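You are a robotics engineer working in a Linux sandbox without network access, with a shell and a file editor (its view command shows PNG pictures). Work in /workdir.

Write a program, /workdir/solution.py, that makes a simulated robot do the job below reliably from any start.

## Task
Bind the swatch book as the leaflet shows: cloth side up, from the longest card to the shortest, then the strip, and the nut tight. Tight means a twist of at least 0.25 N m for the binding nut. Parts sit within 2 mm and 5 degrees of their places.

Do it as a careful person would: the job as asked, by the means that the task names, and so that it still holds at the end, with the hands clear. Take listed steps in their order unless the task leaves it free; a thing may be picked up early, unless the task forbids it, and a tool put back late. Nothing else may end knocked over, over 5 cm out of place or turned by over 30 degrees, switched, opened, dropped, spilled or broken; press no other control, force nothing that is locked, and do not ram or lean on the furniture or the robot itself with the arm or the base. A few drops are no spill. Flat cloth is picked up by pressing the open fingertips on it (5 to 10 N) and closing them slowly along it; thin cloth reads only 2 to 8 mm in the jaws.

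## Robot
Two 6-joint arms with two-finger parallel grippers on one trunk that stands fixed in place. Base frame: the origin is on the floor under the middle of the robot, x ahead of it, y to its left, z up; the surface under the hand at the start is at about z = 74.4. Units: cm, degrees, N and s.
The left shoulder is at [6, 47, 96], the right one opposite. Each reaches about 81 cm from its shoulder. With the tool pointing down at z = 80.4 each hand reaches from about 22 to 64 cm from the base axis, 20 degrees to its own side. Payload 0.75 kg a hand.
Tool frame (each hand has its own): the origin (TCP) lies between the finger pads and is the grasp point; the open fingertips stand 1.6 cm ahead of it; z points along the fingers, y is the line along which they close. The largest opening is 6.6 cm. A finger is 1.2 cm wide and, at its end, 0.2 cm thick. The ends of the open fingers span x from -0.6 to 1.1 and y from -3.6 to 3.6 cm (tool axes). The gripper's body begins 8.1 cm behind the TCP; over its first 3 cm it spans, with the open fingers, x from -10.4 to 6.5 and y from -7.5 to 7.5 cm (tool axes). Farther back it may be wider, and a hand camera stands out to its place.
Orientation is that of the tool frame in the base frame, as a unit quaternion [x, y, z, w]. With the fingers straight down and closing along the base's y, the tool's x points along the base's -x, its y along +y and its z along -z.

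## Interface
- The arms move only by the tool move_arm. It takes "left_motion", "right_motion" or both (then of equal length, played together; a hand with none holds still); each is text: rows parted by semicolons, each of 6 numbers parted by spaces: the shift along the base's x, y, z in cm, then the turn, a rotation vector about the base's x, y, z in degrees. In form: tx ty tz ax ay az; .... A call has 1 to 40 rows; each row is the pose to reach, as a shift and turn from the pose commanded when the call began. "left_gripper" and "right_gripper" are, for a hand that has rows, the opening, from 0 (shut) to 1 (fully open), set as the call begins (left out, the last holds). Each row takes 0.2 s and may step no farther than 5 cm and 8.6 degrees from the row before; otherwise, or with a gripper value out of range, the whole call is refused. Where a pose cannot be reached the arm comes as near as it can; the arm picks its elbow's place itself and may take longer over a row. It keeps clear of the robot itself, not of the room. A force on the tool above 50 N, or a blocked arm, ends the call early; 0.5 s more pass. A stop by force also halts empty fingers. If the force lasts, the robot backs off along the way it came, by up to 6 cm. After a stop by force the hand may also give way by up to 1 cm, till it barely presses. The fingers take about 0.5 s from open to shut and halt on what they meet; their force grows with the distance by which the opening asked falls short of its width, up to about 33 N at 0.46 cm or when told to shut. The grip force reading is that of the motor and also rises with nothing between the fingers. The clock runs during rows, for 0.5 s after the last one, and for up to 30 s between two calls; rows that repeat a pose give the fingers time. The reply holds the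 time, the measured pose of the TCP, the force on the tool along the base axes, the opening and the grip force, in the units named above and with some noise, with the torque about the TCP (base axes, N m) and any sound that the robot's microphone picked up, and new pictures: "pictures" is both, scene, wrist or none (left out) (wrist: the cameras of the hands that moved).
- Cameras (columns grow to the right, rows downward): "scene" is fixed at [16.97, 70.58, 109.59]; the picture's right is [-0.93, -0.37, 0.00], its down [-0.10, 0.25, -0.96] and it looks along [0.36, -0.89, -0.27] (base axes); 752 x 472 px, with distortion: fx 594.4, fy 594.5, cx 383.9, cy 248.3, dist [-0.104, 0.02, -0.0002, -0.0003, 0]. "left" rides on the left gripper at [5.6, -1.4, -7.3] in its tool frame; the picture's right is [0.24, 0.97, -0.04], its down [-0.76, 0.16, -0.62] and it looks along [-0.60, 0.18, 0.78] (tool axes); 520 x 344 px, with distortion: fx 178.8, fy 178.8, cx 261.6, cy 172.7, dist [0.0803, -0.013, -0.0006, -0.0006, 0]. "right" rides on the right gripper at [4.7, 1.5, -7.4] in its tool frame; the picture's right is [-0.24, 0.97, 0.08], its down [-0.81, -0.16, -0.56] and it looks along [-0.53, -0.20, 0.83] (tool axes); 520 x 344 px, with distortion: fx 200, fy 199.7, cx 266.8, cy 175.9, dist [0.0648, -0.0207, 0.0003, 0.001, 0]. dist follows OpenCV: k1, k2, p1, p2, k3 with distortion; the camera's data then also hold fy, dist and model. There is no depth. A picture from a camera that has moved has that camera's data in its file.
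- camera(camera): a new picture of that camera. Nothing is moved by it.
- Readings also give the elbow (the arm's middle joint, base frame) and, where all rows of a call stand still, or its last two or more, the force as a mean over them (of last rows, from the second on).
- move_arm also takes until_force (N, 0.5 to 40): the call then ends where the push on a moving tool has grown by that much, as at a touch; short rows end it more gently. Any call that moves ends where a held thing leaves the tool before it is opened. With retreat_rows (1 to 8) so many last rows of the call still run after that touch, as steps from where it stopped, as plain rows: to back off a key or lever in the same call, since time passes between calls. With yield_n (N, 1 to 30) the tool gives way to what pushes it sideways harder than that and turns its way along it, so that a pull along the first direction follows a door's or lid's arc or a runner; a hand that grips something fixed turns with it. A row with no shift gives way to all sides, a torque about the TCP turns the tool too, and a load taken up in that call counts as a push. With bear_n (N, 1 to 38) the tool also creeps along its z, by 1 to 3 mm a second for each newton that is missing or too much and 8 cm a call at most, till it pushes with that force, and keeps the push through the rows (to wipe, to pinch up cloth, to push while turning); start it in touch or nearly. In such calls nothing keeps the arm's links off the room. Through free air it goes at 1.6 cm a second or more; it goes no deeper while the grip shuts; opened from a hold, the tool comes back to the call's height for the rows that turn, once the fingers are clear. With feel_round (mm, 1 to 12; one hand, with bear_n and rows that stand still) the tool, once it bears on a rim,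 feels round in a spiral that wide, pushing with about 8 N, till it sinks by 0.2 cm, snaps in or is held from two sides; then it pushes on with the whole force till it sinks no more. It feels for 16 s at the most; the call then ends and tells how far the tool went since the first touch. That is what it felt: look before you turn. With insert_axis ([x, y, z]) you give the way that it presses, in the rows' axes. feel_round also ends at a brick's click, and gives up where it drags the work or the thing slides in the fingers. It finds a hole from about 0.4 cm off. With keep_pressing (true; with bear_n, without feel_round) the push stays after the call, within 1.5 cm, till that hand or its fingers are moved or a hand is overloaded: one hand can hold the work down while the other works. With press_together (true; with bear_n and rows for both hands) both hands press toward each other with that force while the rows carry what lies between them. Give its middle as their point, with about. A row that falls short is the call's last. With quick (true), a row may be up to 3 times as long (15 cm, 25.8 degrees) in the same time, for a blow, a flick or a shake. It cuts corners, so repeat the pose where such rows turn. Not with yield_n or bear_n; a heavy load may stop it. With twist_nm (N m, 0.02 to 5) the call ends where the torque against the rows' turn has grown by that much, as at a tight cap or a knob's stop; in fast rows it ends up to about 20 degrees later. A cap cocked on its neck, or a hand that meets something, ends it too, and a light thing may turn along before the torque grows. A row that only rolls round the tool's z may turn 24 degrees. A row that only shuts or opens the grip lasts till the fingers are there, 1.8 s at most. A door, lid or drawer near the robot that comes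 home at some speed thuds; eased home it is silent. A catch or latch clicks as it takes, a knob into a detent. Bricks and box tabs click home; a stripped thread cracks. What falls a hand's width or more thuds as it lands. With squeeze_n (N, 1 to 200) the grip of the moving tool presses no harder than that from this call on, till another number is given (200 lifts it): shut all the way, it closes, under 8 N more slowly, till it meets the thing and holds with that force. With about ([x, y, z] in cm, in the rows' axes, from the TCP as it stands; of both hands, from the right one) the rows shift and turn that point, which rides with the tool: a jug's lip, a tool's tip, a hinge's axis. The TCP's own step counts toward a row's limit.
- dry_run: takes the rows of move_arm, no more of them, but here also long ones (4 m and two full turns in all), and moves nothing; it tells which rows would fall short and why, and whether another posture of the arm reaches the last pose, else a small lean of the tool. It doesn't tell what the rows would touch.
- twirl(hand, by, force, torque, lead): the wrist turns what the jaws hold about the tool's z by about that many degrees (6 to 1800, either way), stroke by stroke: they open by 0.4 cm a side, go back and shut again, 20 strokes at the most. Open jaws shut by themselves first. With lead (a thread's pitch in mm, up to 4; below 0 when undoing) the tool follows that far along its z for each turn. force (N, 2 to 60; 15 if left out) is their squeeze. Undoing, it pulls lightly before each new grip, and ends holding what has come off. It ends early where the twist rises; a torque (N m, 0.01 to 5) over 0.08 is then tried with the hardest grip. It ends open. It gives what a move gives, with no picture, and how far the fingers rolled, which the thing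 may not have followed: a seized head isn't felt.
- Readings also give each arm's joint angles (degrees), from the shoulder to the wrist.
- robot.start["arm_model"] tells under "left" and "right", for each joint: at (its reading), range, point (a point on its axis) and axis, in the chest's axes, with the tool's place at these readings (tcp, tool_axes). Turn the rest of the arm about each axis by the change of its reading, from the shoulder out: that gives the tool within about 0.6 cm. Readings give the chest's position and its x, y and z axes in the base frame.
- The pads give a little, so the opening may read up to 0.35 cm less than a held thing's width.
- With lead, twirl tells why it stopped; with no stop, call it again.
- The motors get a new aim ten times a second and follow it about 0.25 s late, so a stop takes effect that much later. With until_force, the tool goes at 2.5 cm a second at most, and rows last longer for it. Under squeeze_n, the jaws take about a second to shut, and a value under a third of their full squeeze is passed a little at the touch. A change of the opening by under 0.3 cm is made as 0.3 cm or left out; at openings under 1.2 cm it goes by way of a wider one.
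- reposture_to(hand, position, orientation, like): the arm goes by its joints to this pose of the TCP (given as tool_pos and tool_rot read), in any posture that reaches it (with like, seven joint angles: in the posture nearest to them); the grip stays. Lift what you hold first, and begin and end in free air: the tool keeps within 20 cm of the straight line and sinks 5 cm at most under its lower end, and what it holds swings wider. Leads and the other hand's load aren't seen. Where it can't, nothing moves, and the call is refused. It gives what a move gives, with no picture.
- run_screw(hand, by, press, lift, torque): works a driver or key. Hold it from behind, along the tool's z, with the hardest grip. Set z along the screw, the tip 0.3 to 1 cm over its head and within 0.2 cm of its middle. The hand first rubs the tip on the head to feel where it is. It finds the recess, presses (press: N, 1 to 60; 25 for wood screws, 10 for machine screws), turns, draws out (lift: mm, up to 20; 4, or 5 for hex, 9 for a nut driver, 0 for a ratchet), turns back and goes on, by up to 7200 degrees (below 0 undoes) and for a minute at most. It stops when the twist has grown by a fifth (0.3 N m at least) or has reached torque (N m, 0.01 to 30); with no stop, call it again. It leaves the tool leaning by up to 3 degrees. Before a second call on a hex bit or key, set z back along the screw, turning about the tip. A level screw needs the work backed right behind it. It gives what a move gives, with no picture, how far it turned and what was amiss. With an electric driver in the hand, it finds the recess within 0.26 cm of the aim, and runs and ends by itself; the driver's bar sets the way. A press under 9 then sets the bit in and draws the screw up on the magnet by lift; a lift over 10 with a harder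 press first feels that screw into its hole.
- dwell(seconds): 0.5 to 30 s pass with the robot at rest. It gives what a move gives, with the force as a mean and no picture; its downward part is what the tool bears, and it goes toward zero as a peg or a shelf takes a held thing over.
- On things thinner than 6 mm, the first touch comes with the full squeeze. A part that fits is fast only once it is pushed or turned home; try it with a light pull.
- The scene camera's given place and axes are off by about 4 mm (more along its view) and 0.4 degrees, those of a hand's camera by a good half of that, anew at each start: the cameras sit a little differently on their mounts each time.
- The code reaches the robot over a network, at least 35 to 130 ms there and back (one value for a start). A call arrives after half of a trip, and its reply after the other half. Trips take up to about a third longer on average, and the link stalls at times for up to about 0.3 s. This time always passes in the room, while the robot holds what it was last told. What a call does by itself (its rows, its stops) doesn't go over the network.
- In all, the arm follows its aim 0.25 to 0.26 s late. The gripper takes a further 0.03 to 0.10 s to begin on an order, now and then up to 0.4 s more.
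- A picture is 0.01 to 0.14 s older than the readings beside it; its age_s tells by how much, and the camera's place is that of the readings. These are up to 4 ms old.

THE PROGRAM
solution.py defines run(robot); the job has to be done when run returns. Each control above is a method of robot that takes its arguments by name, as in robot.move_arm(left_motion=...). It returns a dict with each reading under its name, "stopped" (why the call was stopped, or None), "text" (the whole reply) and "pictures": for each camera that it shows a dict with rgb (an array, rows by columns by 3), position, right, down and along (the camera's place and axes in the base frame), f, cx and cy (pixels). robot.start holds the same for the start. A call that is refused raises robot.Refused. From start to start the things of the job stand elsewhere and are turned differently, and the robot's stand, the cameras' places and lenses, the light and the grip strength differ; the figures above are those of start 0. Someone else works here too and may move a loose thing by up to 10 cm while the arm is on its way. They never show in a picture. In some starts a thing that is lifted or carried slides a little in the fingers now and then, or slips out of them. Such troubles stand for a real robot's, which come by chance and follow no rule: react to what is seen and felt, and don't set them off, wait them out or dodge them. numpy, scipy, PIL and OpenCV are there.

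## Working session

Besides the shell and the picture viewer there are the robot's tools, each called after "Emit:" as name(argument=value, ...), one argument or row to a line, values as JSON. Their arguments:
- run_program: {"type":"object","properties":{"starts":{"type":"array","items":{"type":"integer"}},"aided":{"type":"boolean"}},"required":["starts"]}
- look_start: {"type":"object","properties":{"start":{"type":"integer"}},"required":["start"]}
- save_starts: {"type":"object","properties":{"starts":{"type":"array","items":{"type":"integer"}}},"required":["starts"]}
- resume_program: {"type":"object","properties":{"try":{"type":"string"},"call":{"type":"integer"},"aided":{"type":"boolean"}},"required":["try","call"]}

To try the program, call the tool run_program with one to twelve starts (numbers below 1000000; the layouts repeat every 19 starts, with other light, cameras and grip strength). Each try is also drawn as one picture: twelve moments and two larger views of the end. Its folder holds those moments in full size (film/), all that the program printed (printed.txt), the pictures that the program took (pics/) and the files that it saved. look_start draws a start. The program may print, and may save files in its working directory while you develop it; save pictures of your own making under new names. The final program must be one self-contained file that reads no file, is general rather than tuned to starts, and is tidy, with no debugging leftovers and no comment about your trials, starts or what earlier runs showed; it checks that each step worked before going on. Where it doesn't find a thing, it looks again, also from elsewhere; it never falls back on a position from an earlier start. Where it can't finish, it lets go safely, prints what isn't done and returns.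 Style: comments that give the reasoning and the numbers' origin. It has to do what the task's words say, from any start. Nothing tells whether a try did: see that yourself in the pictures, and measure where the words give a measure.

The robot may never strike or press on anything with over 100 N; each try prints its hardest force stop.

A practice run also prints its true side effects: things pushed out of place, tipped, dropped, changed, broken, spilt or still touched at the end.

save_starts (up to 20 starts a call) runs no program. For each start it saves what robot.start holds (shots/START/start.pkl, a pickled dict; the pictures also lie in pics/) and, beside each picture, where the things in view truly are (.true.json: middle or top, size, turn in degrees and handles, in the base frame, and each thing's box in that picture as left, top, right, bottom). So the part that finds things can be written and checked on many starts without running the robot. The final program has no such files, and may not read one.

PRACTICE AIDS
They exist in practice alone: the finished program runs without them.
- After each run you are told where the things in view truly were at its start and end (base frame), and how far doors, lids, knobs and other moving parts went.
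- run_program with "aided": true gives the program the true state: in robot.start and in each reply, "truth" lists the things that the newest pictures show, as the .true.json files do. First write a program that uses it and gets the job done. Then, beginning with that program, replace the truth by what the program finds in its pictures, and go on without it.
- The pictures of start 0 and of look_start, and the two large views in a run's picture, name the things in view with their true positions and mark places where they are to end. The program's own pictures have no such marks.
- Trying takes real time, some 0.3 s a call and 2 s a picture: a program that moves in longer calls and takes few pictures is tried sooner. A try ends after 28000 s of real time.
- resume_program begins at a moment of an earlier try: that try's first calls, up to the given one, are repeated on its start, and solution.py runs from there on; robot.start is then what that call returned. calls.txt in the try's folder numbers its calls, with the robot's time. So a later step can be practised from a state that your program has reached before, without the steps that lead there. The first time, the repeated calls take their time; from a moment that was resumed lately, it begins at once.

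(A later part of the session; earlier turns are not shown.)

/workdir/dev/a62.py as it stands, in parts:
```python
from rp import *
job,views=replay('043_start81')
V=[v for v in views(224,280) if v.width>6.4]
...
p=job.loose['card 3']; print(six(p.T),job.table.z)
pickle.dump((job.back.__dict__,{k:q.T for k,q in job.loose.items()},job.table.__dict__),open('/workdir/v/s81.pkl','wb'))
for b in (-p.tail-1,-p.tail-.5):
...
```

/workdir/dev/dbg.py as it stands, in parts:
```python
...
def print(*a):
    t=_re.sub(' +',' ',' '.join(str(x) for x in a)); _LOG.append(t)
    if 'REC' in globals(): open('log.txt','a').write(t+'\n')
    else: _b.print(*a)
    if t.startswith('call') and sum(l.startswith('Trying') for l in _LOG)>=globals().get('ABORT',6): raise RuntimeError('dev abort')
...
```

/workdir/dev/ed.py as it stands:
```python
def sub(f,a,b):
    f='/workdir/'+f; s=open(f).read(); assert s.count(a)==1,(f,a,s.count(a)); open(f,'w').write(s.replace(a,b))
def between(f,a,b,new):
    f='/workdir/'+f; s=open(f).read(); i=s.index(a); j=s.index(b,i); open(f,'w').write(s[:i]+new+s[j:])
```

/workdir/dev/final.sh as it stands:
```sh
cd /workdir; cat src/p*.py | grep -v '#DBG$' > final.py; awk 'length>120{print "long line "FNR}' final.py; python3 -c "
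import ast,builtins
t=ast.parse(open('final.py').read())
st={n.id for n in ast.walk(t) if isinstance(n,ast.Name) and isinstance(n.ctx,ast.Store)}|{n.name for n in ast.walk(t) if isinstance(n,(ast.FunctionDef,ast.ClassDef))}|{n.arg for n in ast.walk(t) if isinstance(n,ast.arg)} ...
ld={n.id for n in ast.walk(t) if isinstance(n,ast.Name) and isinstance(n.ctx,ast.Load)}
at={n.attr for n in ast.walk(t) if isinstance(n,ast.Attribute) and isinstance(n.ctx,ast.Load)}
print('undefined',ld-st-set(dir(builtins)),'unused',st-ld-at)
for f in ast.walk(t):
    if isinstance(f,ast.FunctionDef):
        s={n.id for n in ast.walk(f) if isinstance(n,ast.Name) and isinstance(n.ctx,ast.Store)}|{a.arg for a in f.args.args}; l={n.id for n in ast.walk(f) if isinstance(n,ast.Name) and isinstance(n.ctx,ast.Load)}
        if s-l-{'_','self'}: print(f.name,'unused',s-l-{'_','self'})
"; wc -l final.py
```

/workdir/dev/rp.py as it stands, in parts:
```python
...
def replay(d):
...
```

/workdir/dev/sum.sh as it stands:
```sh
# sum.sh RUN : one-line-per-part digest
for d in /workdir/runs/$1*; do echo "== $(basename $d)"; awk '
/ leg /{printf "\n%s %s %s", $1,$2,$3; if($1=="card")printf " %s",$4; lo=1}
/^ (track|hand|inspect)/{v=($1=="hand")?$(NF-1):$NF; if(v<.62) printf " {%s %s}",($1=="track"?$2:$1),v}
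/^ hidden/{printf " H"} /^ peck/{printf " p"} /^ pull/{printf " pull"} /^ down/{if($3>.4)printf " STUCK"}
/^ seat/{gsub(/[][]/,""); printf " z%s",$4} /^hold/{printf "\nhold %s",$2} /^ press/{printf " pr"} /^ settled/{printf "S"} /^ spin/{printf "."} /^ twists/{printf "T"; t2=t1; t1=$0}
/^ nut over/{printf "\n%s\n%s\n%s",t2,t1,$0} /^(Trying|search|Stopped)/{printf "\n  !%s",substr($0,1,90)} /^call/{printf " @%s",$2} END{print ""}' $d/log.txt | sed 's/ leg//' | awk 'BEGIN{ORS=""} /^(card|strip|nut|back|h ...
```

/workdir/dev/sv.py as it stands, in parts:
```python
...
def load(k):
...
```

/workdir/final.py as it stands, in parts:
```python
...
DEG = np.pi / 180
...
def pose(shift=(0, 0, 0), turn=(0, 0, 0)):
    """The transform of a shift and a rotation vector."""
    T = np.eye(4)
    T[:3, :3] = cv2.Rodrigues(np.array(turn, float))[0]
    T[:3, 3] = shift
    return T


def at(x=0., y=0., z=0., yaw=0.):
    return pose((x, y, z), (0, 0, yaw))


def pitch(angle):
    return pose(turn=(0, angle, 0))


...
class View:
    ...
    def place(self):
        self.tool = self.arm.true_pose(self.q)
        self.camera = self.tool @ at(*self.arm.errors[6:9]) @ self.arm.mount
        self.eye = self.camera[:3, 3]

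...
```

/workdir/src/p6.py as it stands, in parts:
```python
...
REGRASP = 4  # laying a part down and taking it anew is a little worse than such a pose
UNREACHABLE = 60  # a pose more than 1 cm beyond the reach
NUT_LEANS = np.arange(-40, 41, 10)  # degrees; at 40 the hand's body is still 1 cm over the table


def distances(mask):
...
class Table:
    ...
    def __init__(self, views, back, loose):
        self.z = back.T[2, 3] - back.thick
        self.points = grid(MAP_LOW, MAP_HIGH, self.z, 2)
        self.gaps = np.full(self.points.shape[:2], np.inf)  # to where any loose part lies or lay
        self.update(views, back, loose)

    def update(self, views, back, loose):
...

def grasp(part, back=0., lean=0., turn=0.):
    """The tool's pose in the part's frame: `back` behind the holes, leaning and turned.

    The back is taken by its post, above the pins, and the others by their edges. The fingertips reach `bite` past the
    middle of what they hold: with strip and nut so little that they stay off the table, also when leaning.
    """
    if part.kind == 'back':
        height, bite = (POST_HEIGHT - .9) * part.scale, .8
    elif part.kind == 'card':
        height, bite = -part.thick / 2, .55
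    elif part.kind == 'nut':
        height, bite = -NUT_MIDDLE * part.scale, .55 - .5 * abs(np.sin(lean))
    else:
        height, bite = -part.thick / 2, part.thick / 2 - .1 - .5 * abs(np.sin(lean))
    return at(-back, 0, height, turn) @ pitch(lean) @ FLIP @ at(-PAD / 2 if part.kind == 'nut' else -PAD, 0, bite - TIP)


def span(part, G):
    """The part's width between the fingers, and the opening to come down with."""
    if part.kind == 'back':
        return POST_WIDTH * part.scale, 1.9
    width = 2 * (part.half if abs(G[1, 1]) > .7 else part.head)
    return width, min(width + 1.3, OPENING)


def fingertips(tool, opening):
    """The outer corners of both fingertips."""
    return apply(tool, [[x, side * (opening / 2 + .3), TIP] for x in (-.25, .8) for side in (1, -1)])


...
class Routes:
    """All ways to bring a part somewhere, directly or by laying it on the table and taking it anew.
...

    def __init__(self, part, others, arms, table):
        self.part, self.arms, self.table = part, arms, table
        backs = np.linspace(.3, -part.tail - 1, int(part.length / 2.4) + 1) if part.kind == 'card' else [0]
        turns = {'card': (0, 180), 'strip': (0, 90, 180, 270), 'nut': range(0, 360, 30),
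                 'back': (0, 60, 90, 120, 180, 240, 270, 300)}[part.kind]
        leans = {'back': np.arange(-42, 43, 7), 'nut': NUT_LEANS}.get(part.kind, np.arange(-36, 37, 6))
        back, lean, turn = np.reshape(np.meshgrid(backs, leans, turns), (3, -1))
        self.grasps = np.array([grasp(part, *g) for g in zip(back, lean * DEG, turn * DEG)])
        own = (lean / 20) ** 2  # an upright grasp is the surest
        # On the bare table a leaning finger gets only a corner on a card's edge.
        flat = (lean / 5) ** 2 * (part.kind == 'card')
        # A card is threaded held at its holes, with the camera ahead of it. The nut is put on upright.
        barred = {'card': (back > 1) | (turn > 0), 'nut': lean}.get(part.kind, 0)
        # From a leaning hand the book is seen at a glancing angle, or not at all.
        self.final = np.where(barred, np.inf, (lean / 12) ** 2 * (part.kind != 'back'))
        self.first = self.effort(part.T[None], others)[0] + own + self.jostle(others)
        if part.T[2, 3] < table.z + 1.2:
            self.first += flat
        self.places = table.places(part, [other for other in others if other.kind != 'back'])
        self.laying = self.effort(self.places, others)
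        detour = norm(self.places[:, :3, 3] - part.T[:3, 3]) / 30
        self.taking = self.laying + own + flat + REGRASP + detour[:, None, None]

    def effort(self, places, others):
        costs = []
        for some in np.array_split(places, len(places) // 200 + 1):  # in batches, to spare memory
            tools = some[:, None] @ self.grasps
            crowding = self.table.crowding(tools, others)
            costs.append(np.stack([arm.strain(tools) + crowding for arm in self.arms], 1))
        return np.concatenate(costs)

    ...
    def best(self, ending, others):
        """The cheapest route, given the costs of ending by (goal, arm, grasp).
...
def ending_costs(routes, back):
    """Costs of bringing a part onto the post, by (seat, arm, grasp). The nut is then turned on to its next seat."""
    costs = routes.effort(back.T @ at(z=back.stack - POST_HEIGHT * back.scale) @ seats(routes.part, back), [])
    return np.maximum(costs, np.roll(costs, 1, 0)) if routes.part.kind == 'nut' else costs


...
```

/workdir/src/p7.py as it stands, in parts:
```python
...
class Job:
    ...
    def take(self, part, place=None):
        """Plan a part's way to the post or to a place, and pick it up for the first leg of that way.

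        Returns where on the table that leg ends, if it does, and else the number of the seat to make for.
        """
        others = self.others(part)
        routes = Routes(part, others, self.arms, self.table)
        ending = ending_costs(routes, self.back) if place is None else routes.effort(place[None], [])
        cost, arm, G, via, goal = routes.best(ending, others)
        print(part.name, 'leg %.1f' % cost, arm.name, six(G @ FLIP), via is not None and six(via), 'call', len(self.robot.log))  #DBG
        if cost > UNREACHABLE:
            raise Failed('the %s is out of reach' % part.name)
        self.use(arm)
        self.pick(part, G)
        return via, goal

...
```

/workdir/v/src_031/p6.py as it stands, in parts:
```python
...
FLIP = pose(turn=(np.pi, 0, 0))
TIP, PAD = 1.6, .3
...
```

```bash
cd /workdir && cp -r src v/src_043 && cd dev && python3 - <<'EOF'
from ed import *
sub('src/p6.py','''NUT_LEANS = np.arange(-40, 41, 10)  # degrees; at 40 the hand's body is still 1 cm over the table
''','''NUT_LEANS = np.arange(-40, 41, 10)  # degrees; at 40 the hand's body is still 1 cm over the table
SKEW = 8  # degrees of sideways lean: they add up to 3 cm of reach, and the lower finger just clears a card's rest
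''')
sub('src/p6.py','''def grasp(part, back=0., lean=0., turn=0.):
    """The tool's pose in the part's frame: `back` behind the holes, leaning and turned.
''','''def grasp(part, back=0., lean=0., turn=0., skew=0.):
    """The tool's pose in the part's frame: `back` behind the holes, leaning, turned, and skewed toward one finger.
''')
sub('src/p6.py','''    return at(-back, 0, height, turn) @ pitch(lean) @ FLIP @ at(-PAD / 2 if part.kind == 'nut' else -PAD, 0, bite - TIP)
''','''    bite += part.half * abs(np.sin(skew)) / 2  # half of what the higher finger loses
    return (at(-back, 0, height, turn) @ pose(turn=(skew, 0, 0)) @ pitch(lean) @ FLIP
            @ at(-PAD / 2 if part.kind == 'nut' else -PAD, 0, bite - TIP))
''')
sub('src/p6.py','''    def __init__(self, part, others, arms, table):
        self.part, self.arms''','''    def __init__(self, part, others, arms, table, skews=(0,)):
        self.part, self.arms''')
between('src/p6.py',"        leans = {'back': np.arange(-42, 43, 7)","        self.first = self.effort",'''        leans = {'back': np.arange(-42, 43, 7), 'nut': NUT_LEANS}.get(part.kind, np.arange(-42, 43, 6))
        back, lean, turn, skew = np.reshape(np.meshgrid(backs, leans, turns, skews), (4, -1))
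        self.grasps = np.array([grasp(part, *g) for g in zip(back, lean * DEG, turn * DEG, skew * DEG)])
        own = (lean / 20) ** 2 + (skew / 4) ** 2  # an upright grasp is the surest
        # On the bare table a leaning finger gets only a corner on a card's edge, and a skewed hand misses one edge.
        flat = (lean / 5) ** 2 * (part.kind == 'card') + skew ** 2
        # A card is threaded held at its holes, with the camera ahead of it. The nut is put on upright.
        barred = {'card': (back > 1) | (turn > 0), 'nut': lean != 0}.get(part.kind, False) | (skew != 0)
        # From a leaning hand the book is seen at a glancing angle, or not at all.
        self.final = np.where(barred, np.inf, (lean / 12) ** 2 * (part.kind != 'back'))
''')
between('src/p7.py',"        routes = Routes(part, others, self.arms, self.table)\n","        print(part.name, 'leg",'''        for skews in ((0,), (0, SKEW, -SKEW)):  # the wider choice is slow to plan, and only for what lies far out
            routes = Routes(part, others, self.arms, self.table, skews)
            ending = ending_costs(routes, self.back) if place is None else routes.effort(place[None], [])
            cost, arm, G, via, goal = routes.best(ending, others)
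            if cost < 3 * REGRASP:
                break
''')
EOF
cat > a63.py <<'EOF'
from rp import *
import resource
job,views=replay('043_start81')
b,Ts,tb=pickle.load(open('/workdir/v/s81.pkl','rb')); job.back.__dict__.update(b); job.table.__dict__.update(tb)
job.loose={k:job.loose[k] for k in Ts}
for k in Ts: job.loose[k].T=Ts[k]
job.use=lambda a:0; job.pick=lambda p,G:print(fingertips(G,span(p,G)[0])[:,2])
for k in list(Ts):
    t0=time.time(); job.take(job.loose[k]); print('%.0fs'%(time.time()-t0),resource.getrusage(0).ru_maxrss//1000); job.back.layers.append(job.loose.pop(k))
EOF
timeout 550 python3 a63.py; cd ..; sh dev/mk.sh; sh dev/final.sh
```

```text
card 3 leg 14.4 right [-11.41  -0.11   0.66 -63.34 -11.54 165.02] [46.    9.   74.61  0.    0.    6.  ] call 0
[ 0.11 -0.82 -0.59 -1.51]
8s 395
card 4 leg 4.1 left [-0.71  0.    0.85 -0.   -6.   -0.  ] False call 0
[-0.77 -0.77 -0.66 -0.66]
2s 395
card 5 leg 0.0 right [-0.6   0.    0.89 -0.    0.    0.  ] False call 0
[-0.71 -0.71 -0.71 -0.71]
2s 395
card 6 leg 0.0 left [-0.6   0.    0.89 -0.    0.    0.  ] False call 0
[-0.71 -0.71 -0.71 -0.71]
1s 395
strip leg 0.0 right [-0.3   0.    0.84 -0.    0.    0.  ] False call 0
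[-0.76 -0.76 -0.76 -0.76]
1s 395
nut leg 0.0 right [-0.15  0.    0.47 -0.    0.    0.  ] False call 0
[-1.13 -1.13 -1.13 -1.13]
1s 395
undefined set() unused {'_'}
1852 final.py
```

Emit:
run_program(
  starts=[81,84,85,86],
  aided=true,
)

```text
start 81: the program ran to its end; ended at 1076 s after 682 calls; force stops 0; side effects: none; picture: runs/044_start81/film.png
truly, at the start (base frame, cm): swatch book back middle [43.4, -12.8, 76.7], turned -75.0 degrees; green satin swatch middle [55.2, 8.8, 76.2], turned 57.0 degrees; cream cotton swatch middle [41.6, -25.0, 76.2], turned -104.0 degrees; red satin swatch middle [50.9, 0.5, 76.2], turned -127.0 degrees; grey wool swatch middle [39.8, 10.1, 76.2], turned -138.0 degrees; purple lining swatch middle [57.0, -26.4, 76.2], turned 94.0 degrees; black crepe swatch middle [43.4, 18.8, 76.2], turned -138.0 degrees; binding strip middle [52.2, -34.2, 76.4], turned -152.0 degrees; binding nut middle [30.2, -24.0, 75.2], turned -13.0 degrees; card rest middle [48.0, -30.0, 75.2], turned -96.0 degrees; card rest middle [48.6, 8.7, 75.2], turned -130.0 degrees; orange tray middle [37.8, -52.5, 75.7], turned -107.0 degrees; jar lid middle [48.0, 26.3, 75.7], turned -108.0 degrees; leaflet middle [80.2, -19.1, 88.4], turned -108.0 degrees; puffer bulb middle [61.8, 22.9, 77.4], turned -125.0 degrees; nozzle slider middle [43.5, 34.9, 75.8], turned -95.0 degrees
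truly, at the end (base frame, cm): swatch book back middle [38.3, -6.5, 76.7], turned 11.0 degrees; green satin swatch middle [38.3, -6.2, 75.2], turned 11.0 degrees; cream cotton swatch middle [38.0, -5.1, 75.5], turned 11.0 degrees; red satin swatch middle [37.9, -4.1, 75.8], turned 11.0 degrees; grey wool swatch middle [37.7, -3.0, 76.1], turned 11.0 degrees; purple lining swatch middle [37.5, -2.0, 76.4], turned 11.0 degrees; black crepe swatch middle [37.3, -0.9, 76.7], turned 11.0 degrees; binding strip middle [36.9, 1.1, 77.3], turned -169.0 degrees; binding nut middle [36.8, 1.1, 78.5], turned -5.0 degrees; nozzle slider middle [43.5, 34.9, 75.8], turned -95.0 degrees; orange tray middle [37.8, -52.5, 75.7], turned -107.0 degrees; card rest middle [48.2, -29.9, 75.2], turned -96.0 degrees; jar lid middle [49.1, 27.5, 75.7], turned -96.0 degrees; tension nut middle [30.0, -65.9, 75.3], turned -52.0 degrees; chalk jar middle [58.2, 35.1, 76.9], turned -111.0 degrees; puffer bulb middle [61.8, 22.9, 77.4], turned -125.0 degrees
VERDICT ok ['the card 1 is not where it was'] ['The swatch book is bound.']

start 84: the program ran to its end; ended at 916 s after 627 calls; force stops 0; side effects: none; picture: runs/044_start84/film.png
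truly, at the start (base frame, cm): swatch book back middle [45.9, 4.9, 77.0], turned -95.0 degrees; green satin swatch middle [47.3, 29.3, 76.7], turned -61.0 degrees; cream cotton swatch middle [39.8, -10.6, 76.7], turned -69.0 degrees; red satin swatch middle [51.9, 20.8, 76.7], turned -76.0 degrees; grey wool swatch middle [38.7, 15.8, 76.7], turned 116.0 degrees; purple lining swatch middle [53.4, -4.0, 76.7], turned 107.0 degrees; black crepe swatch middle [33.3, 23.8, 76.7], turned -85.0 degrees; binding strip middle [55.0, -14.8, 77.0], turned -128.0 degrees; binding nut middle [38.4, -17.1, 76.1], turned -94.0 degrees; card rest middle [44.2, 23.0, 75.8], turned -70.0 degrees; card rest middle [47.3, -12.0, 75.8], turned -68.0 degrees; orange tray middle [41.4, -32.8, 76.1], turned -37.0 degrees; puffer bulb middle [48.9, 44.4, 77.9], turned -125.0 degrees; nozzle slider middle [32.3, 46.6, 76.3], turned -80.0 degrees
truly, at the end (base frame, cm): swatch book back middle [39.5, 1.0, 77.0], turned 124.0 degrees; green satin swatch middle [39.3, 0.8, 75.6], turned 123.0 degrees; cream cotton swatch middle [38.5, 0.2, 75.9], turned 123.0 degrees; red satin swatch middle [37.7, -0.3, 76.2], turned 123.0 degrees; grey wool swatch middle [36.9, -0.9, 76.4], turned 123.0 degrees; purple lining swatch middle [36.1, -1.4, 76.7], turned 123.0 degrees; black crepe swatch middle [35.3, -1.9, 77.0], turned 124.0 degrees; binding strip middle [33.7, -2.9, 77.5], turned -56.0 degrees; binding nut middle [33.7, -2.9, 78.6], turned -40.0 degrees; nozzle slider middle [32.3, 46.6, 76.3], turned -80.0 degrees; tension nut middle [35.6, -45.0, 75.7], turned -97.0 degrees; orange tray middle [41.4, -32.8, 76.1], turned -37.0 degrees; card rest middle [44.2, 23.0, 75.8], turned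 -70.0 degrees; puffer bulb middle [48.9, 44.4, 77.9], turned -125.0 degrees; card rest middle [48.0, -12.2, 75.8], turned -68.0 degrees; bobbin winder middle [57.1, -51.9, 79.8], turned -92.0 degrees
VERDICT ok ['the fingers did not get down beside the nut'] ['The swatch book is bound.']

start 85: the program ran to its end; ended at 828 s after 563 calls; force stops 0; side effects: none; picture: runs/044_start85/film.png
truly, at the start (base frame, cm): swatch book back middle [34.8, 7.9, 76.8], turned -80.0 degrees; green satin swatch middle [30.2, -11.6, 76.6], turned 77.0 degrees; cream cotton swatch middle [42.4, 19.5, 76.6], turned -95.0 degrees; red satin swatch middle [29.4, -2.7, 76.6], turned -110.0 degrees; grey wool swatch middle [44.3, -5.4, 76.6], turned -104.0 degrees; purple lining swatch middle [26.8, 18.9, 76.6], turned 98.0 degrees; black crepe swatch middle [44.8, -14.2, 76.6], turned 88.0 degrees; binding strip middle [29.7, 28.4, 76.8], turned -97.0 degrees; binding nut middle [24.3, -21.3, 75.5], turned 97.0 degrees; card rest middle [35.9, -8.3, 75.7], turned 78.0 degrees; card rest middle [35.6, 23.7, 75.7], turned 93.0 degrees; orange tray middle [29.9, -35.3, 76.1], turned -122.0 degrees; leaflet middle [66.7, 15.0, 89.0], turned -75.0 degrees; bobbin winder middle [38.0, -51.9, 79.6], turned -99.0 degrees; puffer bulb middle [37.8, 46.3, 77.9], turned -78.0 degrees; jar lid middle [30.8, 45.5, 76.1], turned -50.0 degrees
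truly, at the end (base frame, cm): swatch book back middle [33.1, 8.3, 76.8], turned 110.0 degrees; green satin swatch middle [32.9, 8.3, 75.5], turned 110.0 degrees; cream cotton swatch middle [32.0, 8.0, 75.8], turned 110.0 degrees; red satin swatch middle [31.1, 7.6, 76.0], turned 110.0 degrees; grey wool swatch middle [30.2, 7.3, 76.3], turned 110.0 degrees; purple lining swatch middle [29.4, 7.0, 76.6], turned 110.0 degrees; black crepe swatch middle [28.5, 6.7, 76.9], turned 110.0 degrees; binding strip middle [26.8, 6.1, 77.4], turned -71.0 degrees; binding nut middle [26.8, 6.0, 78.4], turned 15.0 degrees; orange tray middle [29.9, -35.3, 76.1], turned -122.0 degrees; puffer bulb middle [37.8, 46.3, 77.9], turned -78.0 degrees; card rest middle [35.6, 23.6, 75.7], turned 93.0 degrees; tension nut middle [26.6, -52.8, 75.6], turned -111.0 degrees; bobbin winder middle [38.0, -51.9, 79.6], turned -99.0 degrees; chalk jar middle [38.9, 53.4, 77.4], turned -140.0 degrees; card rest middle [35.9, -8.3, 75.7], turned 78.0 degrees
VERDICT ok [] ['The swatch book is bound.']

start 86: the program ran to its end; ended at 911 s after 598 calls; force stops 0; side effects: none; picture: runs/044_start86/film.png
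truly, at the start (base frame, cm): swatch book back middle [45.5, 7.2, 76.2], turned -82.0 degrees; green satin swatch middle [56.3, -7.8, 76.0], turned -110.0 degrees; cream cotton swatch middle [44.0, 25.7, 76.0], turned -80.0 degrees; red satin swatch middle [55.1, -17.4, 76.0], turned 69.0 degrees; grey wool swatch middle [41.5, -12.4, 76.0], turned -104.0 degrees; purple lining swatch middle [58.5, 27.0, 76.0], turned -84.0 degrees; black crepe swatch middle [42.6, -3.0, 76.0], turned -104.0 degrees; binding strip middle [57.2, 17.2, 76.2], turned -154.0 degrees; binding nut middle [34.3, -14.8, 74.8], turned 38.0 degrees; card rest middle [50.3, -10.5, 75.0], turned -109.0 degrees; orange tray middle [43.4, -31.0, 75.4], turned -91.0 degrees; card rest middle [50.7, 21.2, 75.0], turned -84.0 degrees; nozzle slider middle [35.4, 44.9, 75.5], turned -45.0 degrees; jar lid middle [44.9, 44.6, 75.3], turned -40.0 degrees; tension nut middle [35.7, -48.1, 74.8], turned -136.0 degrees; puffer bulb middle [56.2, 43.1, 77.1], turned -76.0 degrees
truly, at the end (base frame, cm): swatch book back middle [34.8, 8.3, 76.2], turned -172.0 degrees; green satin swatch middle [35.0, 8.0, 74.7], turned -173.0 degrees; cream cotton swatch middle [35.1, 7.0, 75.0], turned -173.0 degrees; red satin swatch middle [35.2, 6.0, 75.3], turned -173.0 degrees; grey wool swatch middle [35.3, 5.1, 75.6], turned -173.0 degrees; purple lining swatch middle [35.4, 4.1, 75.9], turned -173.0 degrees; black crepe swatch middle [35.5, 3.1, 76.2], turned -173.0 degrees; binding strip middle [35.8, 1.2, 76.7], turned 8.0 degrees; binding nut middle [35.8, 1.2, 77.8], turned -139.0 degrees; nozzle slider middle [35.4, 44.9, 75.5], turned -45.0 degrees; orange tray middle [43.4, -31.0, 75.4], turned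 -91.0 degrees; jar lid middle [44.9, 44.6, 75.3], turned -40.0 degrees; card rest middle [50.7, 21.2, 75.0], turned -84.0 degrees; chalk jar middle [51.6, 51.7, 76.6], turned -96.0 degrees; puffer bulb middle [56.2, 43.1, 77.1], turned -76.0 degrees; card rest middle [50.3, -10.5, 75.0], turned -109.0 degrees
VERDICT ok [] ['The swatch book is bound.']
```

```bash
cd /workdir; sh dev/sum.sh 044 | cut -c1-600; sh dev/final.sh; cp final.py solution.py; cp final.py v/final_045.py; grep -n "DBG\|print(\|open(\|truth\|snap(\|compare(" solution.py; python3 -c "import solution"
```

```text
== 044_start81
 | back 0.1 {hand 0.19} | card 1 0.0 {card 0.10}
  !Trying again: the card 1 is not where it was @82
  !search back [ 36.17 0.42 74.69 0. -0. 101.54] 0.29
  !search card 1 [ 58.88 16.06 76.31 0. 0. 134.72] 0.76
  !search card 3 [68.66 -0.59 76.15 0. 0. 2.47] 0.88
  !search card 4 [ 53.48 13.21 76.2 0. 0. -45.19] 0.86
  !search card 6 [ 55.72 21.25 76.25 0. 0. -59.33] 0.89 | card 1 2.2 {card 0.57} p p z0.09 | card 2 0.0 p z0.1 | card 3 14.4 {hand 0.55} | card 3 0.0 {card 0.56} {hand 0.59} {hand 0.61} p z0.12 | card 4 3.0 {hand 0.60} {hand 0.60} p p z0.15 | card 5 0.0 p z0.1 | card 6 0.0 {hand 0.51} p {hand 0.61} p z0.16 | strip 0.0 p p z0.18 | nut 0.0 p p {hand 0.61} pull z0.18 | hold 0.0 pr prS.S..S.. {back 0.61}. {back 0.60}. {back 0.59}. {back 0.58}. {back 0.61}. {back 0.59}. {back 0.61}. {back 0.58}. {back 0.59}. {back 0.58}. {back 0.58}S. {back 0.58}T {back 0.55}T {back 0.56}T {back 0.57}ST {back 0.60}
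 twists brisk 2.53 angle before 15
 twists brisk 2.54 angle before 16
 nut over strip 0.08
== 044_start84
 | back 1.2 | card 1 0.0 p z0.05 | card 2 0.0 p p z0.18 | card 3 0.0 {hand 0.61} p p z0.06 | card 4 0.0 p p z0.06 | card 5 2.0 p p z0.02 | card 6 0.0 p p p z0.11 | strip 0.3 p {back 0.57} z0.16 | nut 0.0
  !Trying again: the fingers did not get down beside the nut @361 | nut 0.0 {hand 0.60} p p pull z0.38 | hold 0.3 pr pr pr pr prS....... {back 0.59}. {back 0.61}.S... {back 0.61}... {back 0.58}. {back 0.58}ST {back 0.58}T {back 0.57}T {back 0.55}T
 twists [0.36 0.41] 2.27 angle before 148
 twists [0.39 0.39] 2.22 angle before 157
 nut over strip -0.02
== 044_start85
 | back 0.0 | card 1 2.4 p z0.08 | card 2 0.0 p z0.03 | card 3 0.3 {hand 0.58} p z0.12 | card 4 0.5 p z0.05 | card 5 0.3 p z-0.01 | card 6 0.3 p p z0.11 | strip 0.0 {hand 0.56} p z0.11 | nut 0.2 p p pull z0.65 | hold 0.4 pr prS.S...S...S..S.......S...STTTT
 twists [0.38 0.43] 2.16 angle before 83
 twists [0.3 0.27 0.47] 2.16 angle before 90
 nut over strip 0.03
== 044_start86
 | back 0.5 {hand 0.61} | card 1 5.7 | card 1 0.0 p p z0.1 | card 2 0.0 p z0.16 | card 3 0.0 {hand 0.57} p STUCK z0.1 | card 4 0.1 p z0.06 | card 5 0.3 p p z0.12 | card 6 0.4 p p z0.12 | strip 0.3 p STUCK z0.4 | nut 0.0 p pull z0.53 | hold 0.1 prS..........S..S...S....STTST
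 twists [0.28 0.35 0.35 0.36 0.38 0.4 ] 2.32 angle before 295
 twists [0.44 0.36] 2.32 angle before 324
 nut over strip -0.46
undefined set() unused {'_'}
1852 final.py
1698:                print('Trying again:', error)
1849:        print('The swatch book is bound.')
1851:        print('Stopped: %s. Not done: %s.' % (error, ', '.join(job.undone)))
```

Emit:
run_program(
  starts=[87,88,89,90,91],
)

```text
start 87: the program ran to its end; ended at 1435 s after 898 calls; force stops 0; side effects: none; picture: runs/045_start87/film.png
truly, at the start (base frame, cm): swatch book back middle [38.1, -6.6, 75.2], turned -101.0 degrees; green satin swatch middle [38.0, 14.8, 74.8], turned 97.0 degrees; cream cotton swatch middle [27.3, -23.5, 74.8], turned 89.0 degrees; red satin swatch middle [39.4, 4.8, 74.8], turned 95.0 degrees; grey wool swatch middle [25.6, 4.7, 74.8], turned 94.0 degrees; purple lining swatch middle [41.6, -27.3, 74.8], turned 65.0 degrees; black crepe swatch middle [23.7, 14.8, 74.8], turned 85.0 degrees; binding strip middle [35.8, -34.9, 75.1], turned -105.0 degrees; binding nut middle [43.8, -23.2, 73.7], turned -97.0 degrees; card rest middle [33.0, 9.8, 73.8], turned -91.0 degrees; card rest middle [32.0, -29.1, 73.8], turned -105.0 degrees; leaflet middle [62.4, -23.9, 86.7], turned -99.0 degrees; jar lid middle [43.4, 27.0, 74.2], turned -146.0 degrees; orange tray middle [24.1, -47.8, 74.3], turned -46.0 degrees; chalk jar middle [36.2, 34.5, 75.4], turned -118.0 degrees; puffer bulb middle [50.2, 33.8, 75.8], turned -106.0 degrees
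truly, at the end (base frame, cm): swatch book back middle [34.5, -11.0, 75.2], turned 53.0 degrees; green satin swatch middle [34.2, -10.6, 73.7], turned 54.0 degrees; cream cotton swatch middle [33.3, -10.1, 74.0], turned 54.0 degrees; red satin swatch middle [32.5, -9.4, 74.3], turned 54.0 degrees; grey wool swatch middle [31.7, -8.9, 74.6], turned 54.0 degrees; purple lining swatch middle [30.8, -8.2, 74.9], turned 54.0 degrees; black crepe swatch middle [30.0, -7.6, 75.2], turned 54.0 degrees; binding strip middle [28.4, -6.4, 75.8], turned -127.0 degrees; binding nut middle [28.3, -6.4, 77.0], turned -161.0 degrees; nozzle slider middle [29.5, 39.4, 74.3], turned -139.0 degrees; chalk jar middle [36.2, 34.5, 75.4], turned -118.0 degrees; card rest middle [32.1, -28.9, 73.8], turned -105.0 degrees; orange tray middle [24.1, -47.8, 74.3], turned -46.0 degrees; card rest middle [33.0, 9.8, 73.8], turned -91.0 degrees; tension nut middle [22.1, -62.3, 73.8], turned -48.0 degrees; hem marker foot middle [43.6, 54.6, 75.4], turned -48.0 degrees
Trying again: the back is not where it was
Trying again: stopped in row 6 (left hand): the held thing left the tool; the commanded pose is now the measured one
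Trying again: stopped in row 6 (left hand): the held thing left the tool; the commanded pose is now the measured one
Trying again: stopped in row 4 (right hand): the held thing left the tool; the commanded pose is now the measured one
The swatch book is bound.

start 88: the program ran to its end; ended at 864 s after 579 calls; force stops 0; side effects: none; picture: runs/045_start88/film.png
truly, at the start (base frame, cm): swatch book back middle [43.1, -0.9, 76.7], turned -72.0 degrees; green satin swatch middle [44.0, 23.3, 76.5], turned 93.0 degrees; cream cotton swatch middle [33.9, -18.0, 76.5], turned 99.0 degrees; red satin swatch middle [47.7, 14.0, 76.5], turned -79.0 degrees; grey wool swatch middle [32.2, 12.3, 76.5], turned -77.0 degrees; purple lining swatch middle [49.1, -15.8, 76.5], turned 100.0 degrees; black crepe swatch middle [29.3, 21.4, 76.5], turned 87.0 degrees; binding strip middle [46.4, -26.6, 76.7], turned -74.0 degrees; binding nut middle [37.9, -22.0, 75.9], turned -126.0 degrees; card rest middle [40.9, -21.8, 75.5], turned -80.0 degrees; card rest middle [39.6, 18.1, 75.5], turned -84.0 degrees; orange tray middle [39.2, -43.7, 75.9], turned -131.0 degrees; jar lid middle [37.1, 34.2, 75.9], turned -114.0 degrees; tension nut middle [33.6, -52.9, 75.4], turned -146.0 degrees; nozzle slider middle [27.5, 44.5, 76.1], turned -134.0 degrees; leaflet middle [71.7, -0.2, 88.0], turned -95.0 degrees
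truly, at the end (base frame, cm): swatch book back middle [33.4, -2.6, 76.7], turned 46.0 degrees; green satin swatch middle [33.2, -2.2, 75.3], turned 47.0 degrees; cream cotton swatch middle [32.5, -1.6, 75.6], turned 47.0 degrees; red satin swatch middle [31.8, -0.9, 75.9], turned 46.0 degrees; grey wool swatch middle [31.1, -0.3, 76.2], turned 46.0 degrees; purple lining swatch middle [30.4, 0.4, 76.5], turned 46.0 degrees; black crepe swatch middle [29.7, 1.1, 76.8], turned 47.0 degrees; binding strip middle [28.3, 2.3, 77.3], turned 46.0 degrees; binding nut middle [28.3, 2.3, 78.4], turned -178.0 degrees; nozzle slider middle [27.5, 44.5, 76.1], turned -134.0 degrees; jar lid middle [37.1, 34.2, 75.9], turned -114.0 degrees; orange tray middle [39.2, -43.7, 75.9], turned -131.0 degrees; card rest middle [40.7, -21.8, 75.5], turned -81.0 degrees; tension nut middle [33.6, -52.9, 75.4], turned -146.0 degrees; card rest middle [39.6, 18.1, 75.5], turned -84.0 degrees; puffer bulb middle [46.1, 45.1, 77.7], turned -96.0 degrees
Trying again: the nut is not where it was
The swatch book is bound.

start 89: the program ran to its end; ended at 1571 s after 912 calls; force stops 0; side effects: none; picture: runs/045_start89/film.png
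truly, at the start (base frame, cm): swatch book back middle [41.9, -0.2, 76.6], turned 111.0 degrees; green satin swatch middle [53.2, 24.8, 76.3], turned 84.0 degrees; cream cotton swatch middle [43.5, -16.0, 76.3], turned 126.0 degrees; red satin swatch middle [55.2, 14.5, 76.3], turned 85.0 degrees; grey wool swatch middle [39.0, 15.9, 76.3], turned 92.0 degrees; purple lining swatch middle [57.3, -7.5, 76.3], turned 116.0 degrees; black crepe swatch middle [36.8, 25.4, 76.3], turned 102.0 degrees; binding strip middle [59.2, -17.6, 76.6], turned -147.0 degrees; binding nut middle [31.4, -16.5, 75.3], turned -176.0 degrees; card rest middle [47.5, 19.8, 75.4], turned -94.0 degrees; nozzle slider middle [34.7, 41.4, 76.0], turned -84.0 degrees; card rest middle [51.7, -16.4, 75.4], turned -60.0 degrees; jar lid middle [46.9, 44.7, 75.9], turned -44.0 degrees; chalk jar middle [42.5, 50.4, 77.1], turned -54.0 degrees; puffer bulb middle [53.0, 47.8, 77.5], turned -109.0 degrees; orange tray middle [43.0, -40.1, 75.9], turned -92.0 degrees
truly, at the end (base frame, cm): swatch book back middle [48.6, 5.2, 76.6], turned 112.0 degrees; green satin swatch middle [48.3, 5.1, 75.3], turned 113.0 degrees; cream cotton swatch middle [47.4, 4.7, 75.5], turned 113.0 degrees; red satin swatch middle [46.5, 4.3, 75.8], turned 113.0 degrees; grey wool swatch middle [45.8, 3.8, 76.1], turned 111.0 degrees; purple lining swatch middle [45.1, -3.0, 75.0], turned 99.0 degrees; black crepe swatch middle [36.8, 25.4, 76.3], turned 102.0 degrees; binding strip middle [59.2, -17.6, 76.6], turned -147.0 degrees; binding nut middle [31.4, -16.5, 75.3], turned -176.0 degrees; nozzle slider middle [34.7, 41.4, 76.0], turned -84.0 degrees; orange tray middle [43.0, -40.1, 75.9], turned -92.0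 degrees; chalk jar middle [42.5, 50.4, 77.1], turned -54.0 degrees; jar lid middle [46.9, 44.7, 75.9], turned -44.0 degrees; tension nut middle [38.7, -55.1, 75.3], turned -65.0 degrees; card rest middle [47.5, 19.8, 75.4], turned -94.0 degrees; puffer bulb middle [53.0, 47.8, 77.5], turned -109.0 degrees
Trying again: the fingers missed the card 5
Trying again: the fingers missed the card 5
Trying again: the fingers missed the card 5
Trying again: the fingers missed the card 5
Trying again: the fingers missed the card 5
Trying again: the fingers missed the card 5
Trying again: the fingers missed the card 5
Trying again: the card 5 is not where it was
Trying again: the fingers missed the card 5
Trying again: the fingers missed the card 5
Stopped: the card 5 could not be dealt with. Not done: card 5, card 6, strip, nut, tightening.

start 90: the program ran to its end; ended at 759 s after 548 calls; force stops 0; side effects: none; picture: runs/045_start90/film.png
truly, at the start (base frame, cm): swatch book back middle [40.5, -6.1, 76.9], turned -88.0 degrees; green satin swatch middle [45.8, 4.4, 76.4], turned 84.0 degrees; cream cotton swatch middle [35.1, -29.0, 76.4], turned 97.0 degrees; red satin swatch middle [32.5, -19.2, 76.4], turned 88.0 degrees; grey wool swatch middle [48.3, -17.9, 76.4], turned 105.0 degrees; purple lining swatch middle [29.9, 4.3, 76.4], turned 93.0 degrees; black crepe swatch middle [50.5, -26.9, 76.4], turned 82.0 degrees; binding strip middle [33.9, 12.4, 76.7], turned -27.0 degrees; binding nut middle [23.6, -16.2, 75.4], turned -74.0 degrees; card rest middle [39.3, 8.8, 75.5], turned 91.0 degrees; card rest middle [40.0, -23.3, 75.5], turned 96.0 degrees; jar lid middle [37.9, 24.4, 76.0], turned -102.0 degrees; orange tray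 middle [25.8, -49.7, 76.0], turned -62.0 degrees; leaflet middle [68.7, -1.9, 87.8], turned -90.0 degrees; puffer bulb middle [51.0, 27.9, 77.7], turned -141.0 degrees; nozzle slider middle [27.8, 34.4, 76.1], turned -136.0 degrees
truly, at the end (base frame, cm): swatch book back middle [37.8, -6.3, 76.9], turned 99.0 degrees; green satin swatch middle [37.4, -6.2, 75.4], turned 100.0 degrees; cream cotton swatch middle [36.3, -6.3, 75.7], turned 100.0 degrees; red satin swatch middle [35.3, -6.5, 76.0], turned 100.0 degrees; grey wool swatch middle [34.3, -6.7, 76.3], turned 100.0 degrees; purple lining swatch middle [33.2, -6.9, 76.6], turned 100.0 degrees; black crepe swatch middle [32.2, -7.1, 77.0], turned 99.0 degrees; binding strip middle [30.2, -7.4, 77.5], turned 99.0 degrees; binding nut middle [30.2, -7.5, 78.7], turned -65.0 degrees; nozzle slider middle [27.8, 34.4, 76.1], turned -136.0 degrees; orange tray middle [25.8, -49.7, 76.0], turned -62.0 degrees; jar lid middle [37.9, 24.4, 76.0], turned -102.0 degrees; chalk jar middle [42.9, 37.4, 77.2], turned -95.0 degrees; card rest middle [40.0, -23.3, 75.5], turned 96.0 degrees; puffer bulb middle [51.0, 27.9, 77.7], turned -141.0 degrees; card rest middle [39.2, 8.8, 75.5], turned 91.0 degrees
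The swatch book is bound.

start 91: the program ran to its end; ended at 1118 s after 729 calls; force stops 0; side effects: none; picture: runs/045_start91/film.png
truly, at the start (base frame, cm): swatch book back middle [39.6, 6.5, 75.9], turned -92.0 degrees; green satin swatch middle [50.7, -3.2, 75.7], turned -74.0 degrees; cream cotton swatch middle [37.7, 23.8, 75.7], turned -86.0 degrees; red satin swatch middle [54.1, -11.1, 75.7], turned -89.0 degrees; grey wool swatch middle [38.2, -13.7, 75.7], turned -74.0 degrees; purple lining swatch middle [54.6, 25.7, 75.7], turned 92.0 degrees; black crepe swatch middle [35.0, -5.7, 75.7], turned 87.0 degrees; binding strip middle [52.7, 17.6, 75.9], turned -10.0 degrees; binding nut middle [31.5, -12.2, 75.1], turned 148.0 degrees; card rest middle [45.0, 20.2, 74.8], turned -82.0 degrees; card rest middle [46.0, -8.3, 74.8], turned -81.0 degrees; jar lid middle [41.1, 42.8, 75.2], turned -31.0 degrees; orange tray middle [41.7, -27.6, 75.3], turned -144.0 degrees; chalk jar middle [45.4, 47.6, 76.5], turned -50.0 degrees; puffer bulb middle [57.3, 46.4, 76.9], turned -62.0 degrees; nozzle slider middle [36.0, 55.8, 75.4], turned -94.0 degrees
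truly, at the end (base frame, cm): swatch book back middle [36.1, 2.5, 75.9], turned 102.0 degrees; green satin swatch middle [35.8, 2.3, 74.6], turned 101.0 degrees; cream cotton swatch middle [34.8, 2.2, 74.9], turned 102.0 degrees; red satin swatch middle [33.9, 2.0, 75.2], turned 102.0 degrees; grey wool swatch middle [33.0, 1.8, 75.4], turned 102.0 degrees; purple lining swatch middle [32.1, 1.6, 75.7], turned 102.0 degrees; black crepe swatch middle [31.2, 1.4, 76.0], turned 102.0 degrees; binding strip middle [29.4, 1.0, 76.5], turned 102.0 degrees; binding nut middle [29.4, 1.0, 77.5], turned -136.0 degrees; tension nut middle [35.5, -43.0, 74.7], turned -77.0 degrees; orange tray middle [41.7, -27.6, 75.3], turned -144.0 degrees; jar lid middle [41.1, 42.8, 75.2], turned -31.0 degrees; chalk jar middle [45.4, 47.6, 76.5], turned -50.0 degrees; card rest middle [45.0, 20.2, 74.8], turned -82.0 degrees; bobbin winder middle [49.0, -54.5, 78.7], turned -117.0 degrees; card rest middle [46.0, -8.5, 74.8], turned -80.0 degrees
Trying again: the fingers did not get down beside the nut
The swatch book is bound.
```

```bash
cd /workdir; ls runs/045_start89 runs/045_start89/film; ls runs/045_start89/pics | wc -l; ls runs/045_start89/pics | sed -n '180,200p' | tr '\n' ' '; cat runs/045_start89/printed.txt | head -20; grep -n reposture runs/045_start89/calls.txt | head -30 | tr '\n' ';'
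```

```text
runs/045_start89:
calls.txt
film
film.png
pics
printed.txt
solution.py

runs/045_start89/film:
00_0s.png
01_47s.png
02_112s.png
03_177s.png
04_248s.png
05_379s.png
06_524s.png
07_762s.png
08_896s.png
09_1108s.png
10_1300s.png
11_1571s.png
618
339_left.png 343_right.json 343_right.png 345_right.json 345_right.png 347_right.json 347_right.png 349_right.json 349_right.png 351_right.json 351_right.png 354_right.json 354_right.png 356_right.json 356_right.png 358_right.json 358_right.png 360_right.json 360_right.png 367_left.json 367_left.png Trying again: the fingers missed the card 5
Trying again: the fingers missed the card 5
Trying again: the fingers missed the card 5
Trying again: the fingers missed the card 5
Trying again: the fingers missed the card 5
Trying again: the fingers missed the card 5
Trying again: the fingers missed the card 5
Trying again: the card 5 is not where it was
Trying again: the fingers missed the card 5
Trying again: the fingers missed the card 5
Stopped: the card 5 could not be dealt with. Not done: card 5, card 6, strip, nut, tightening.
1:1 1.9 s reposture_to;2:2 3.7 s reposture_to;289:289 464.2 s reposture_to;290:290 465.1 s reposture_to;359:359 590.4 s reposture_to;360:360 591.3 s reposture_to;424:424 703.9 s reposture_to;425:425 704.8 s reposture_to;494:494 825.3 s reposture_to;495:495 826.2 s reposture_to;567:567 953.8 s reposture_to;568:568 954.7 s reposture_to;639:639 1080.9 s reposture_to;640:640 1081.8 s reposture_to;708:708 1203.0 s reposture_to;709:709 1203.9 s reposture_to;770:770 1314.0 s reposture_to;771:771 1314.9 s reposture_to;839:839 1437.4 s reposture_to;840:840 1438.3 s reposture_to;909:909 1564.9 s reposture_to;910:910 1565.8 s reposture_to;
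```

View /workdir/runs/045_start89/film.png

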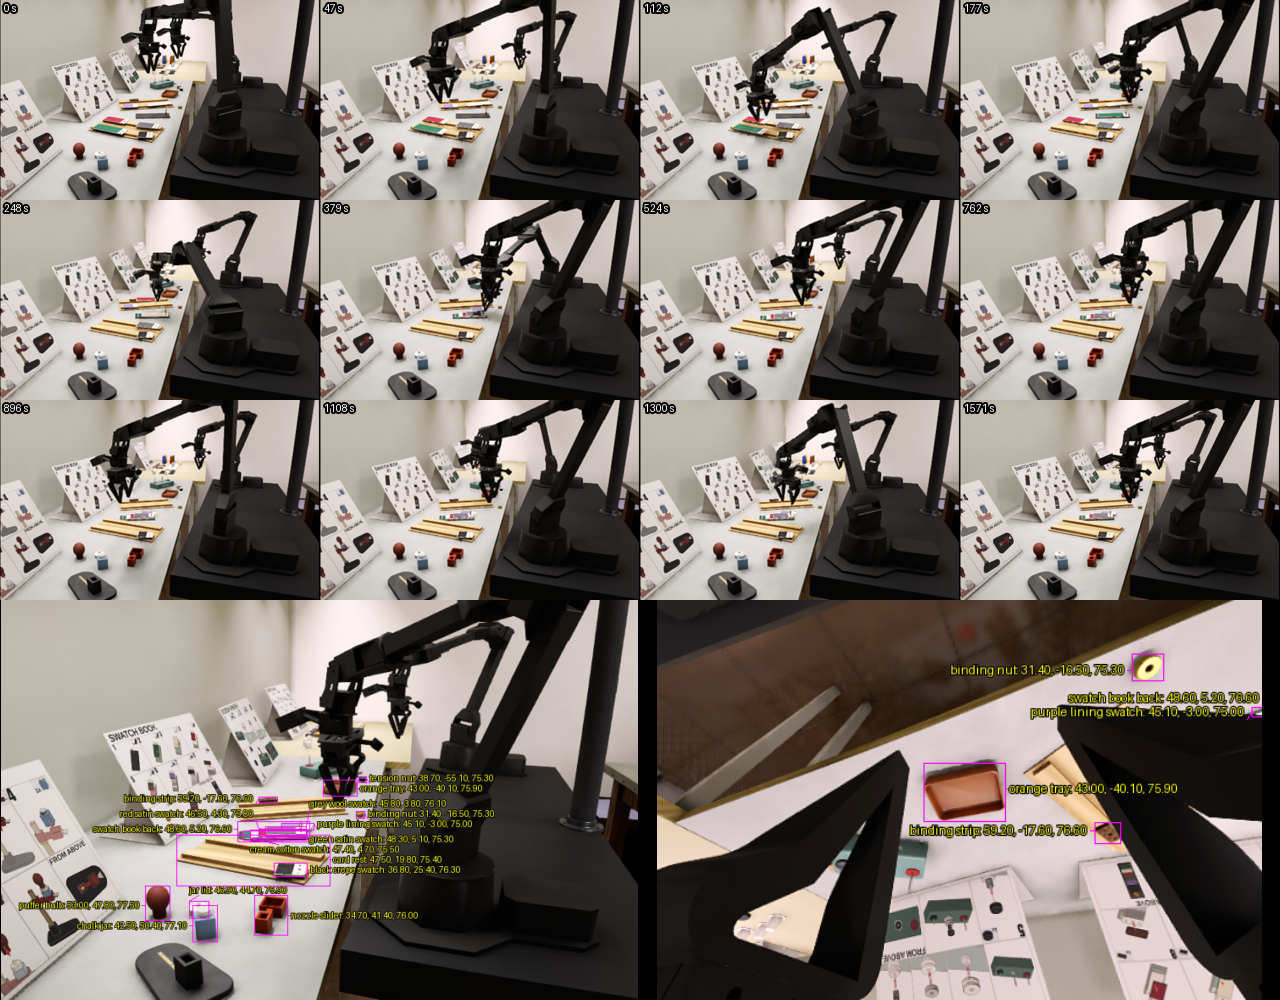

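```bash
cd /workdir && python3 - <<'EOF'
import glob,cv2,numpy as np,json,os
fs=sorted(glob.glob('runs/045_start89/pics/*.png')); num=lambda f:int(os.path.basename(f).split('_')[0])
ims=[]
for c in (289,359,424,494,567,639,708,839,909):
    f=[f for f in fs if num(f)<c][-1]; im=cv2.imread(f); cv2.putText(im,os.path.basename(f),(5,335),0,.7,(0,255,255),2); ims.append(im)
    j=json.load(open(f[:-3]+'json')); print(os.path.basename(f),j['position'],j['along'])
cv2.imwrite('v/a.png',np.vstack([np.hstack(ims[i:i+3]) for i in (0,3,6)]))
EOF
```

```text
288_right.png [32.96, 1.07, 85.46] [0.8243, 0.1224, -0.5527]
358_right.png [34.81, -20.67, 96.42] [0.2432, 0.3946, -0.8861]
422_right.png [42.53, -25.28, 102.1] [0.804, -0.15, -0.5754]
493_right.png [42.7, -25.38, 102.12] [0.8047, -0.1476, -0.5751]
566_right.png [42.76, -25.13, 102.29] [0.8057, -0.148, -0.5734]
638_right.png [42.7, -25.27, 102.13] [0.806, -0.1502, -0.5726]
704_left.png [33.65, -2.77, 95.17] [0.7707, 0.037, -0.6361]
837_left.png [36.03, 7.52, 95.08] [0.7657, 0.0398, -0.642]
908_left.png [36.0, 7.73, 95.2] [0.7677, 0.0408, -0.6395]
```

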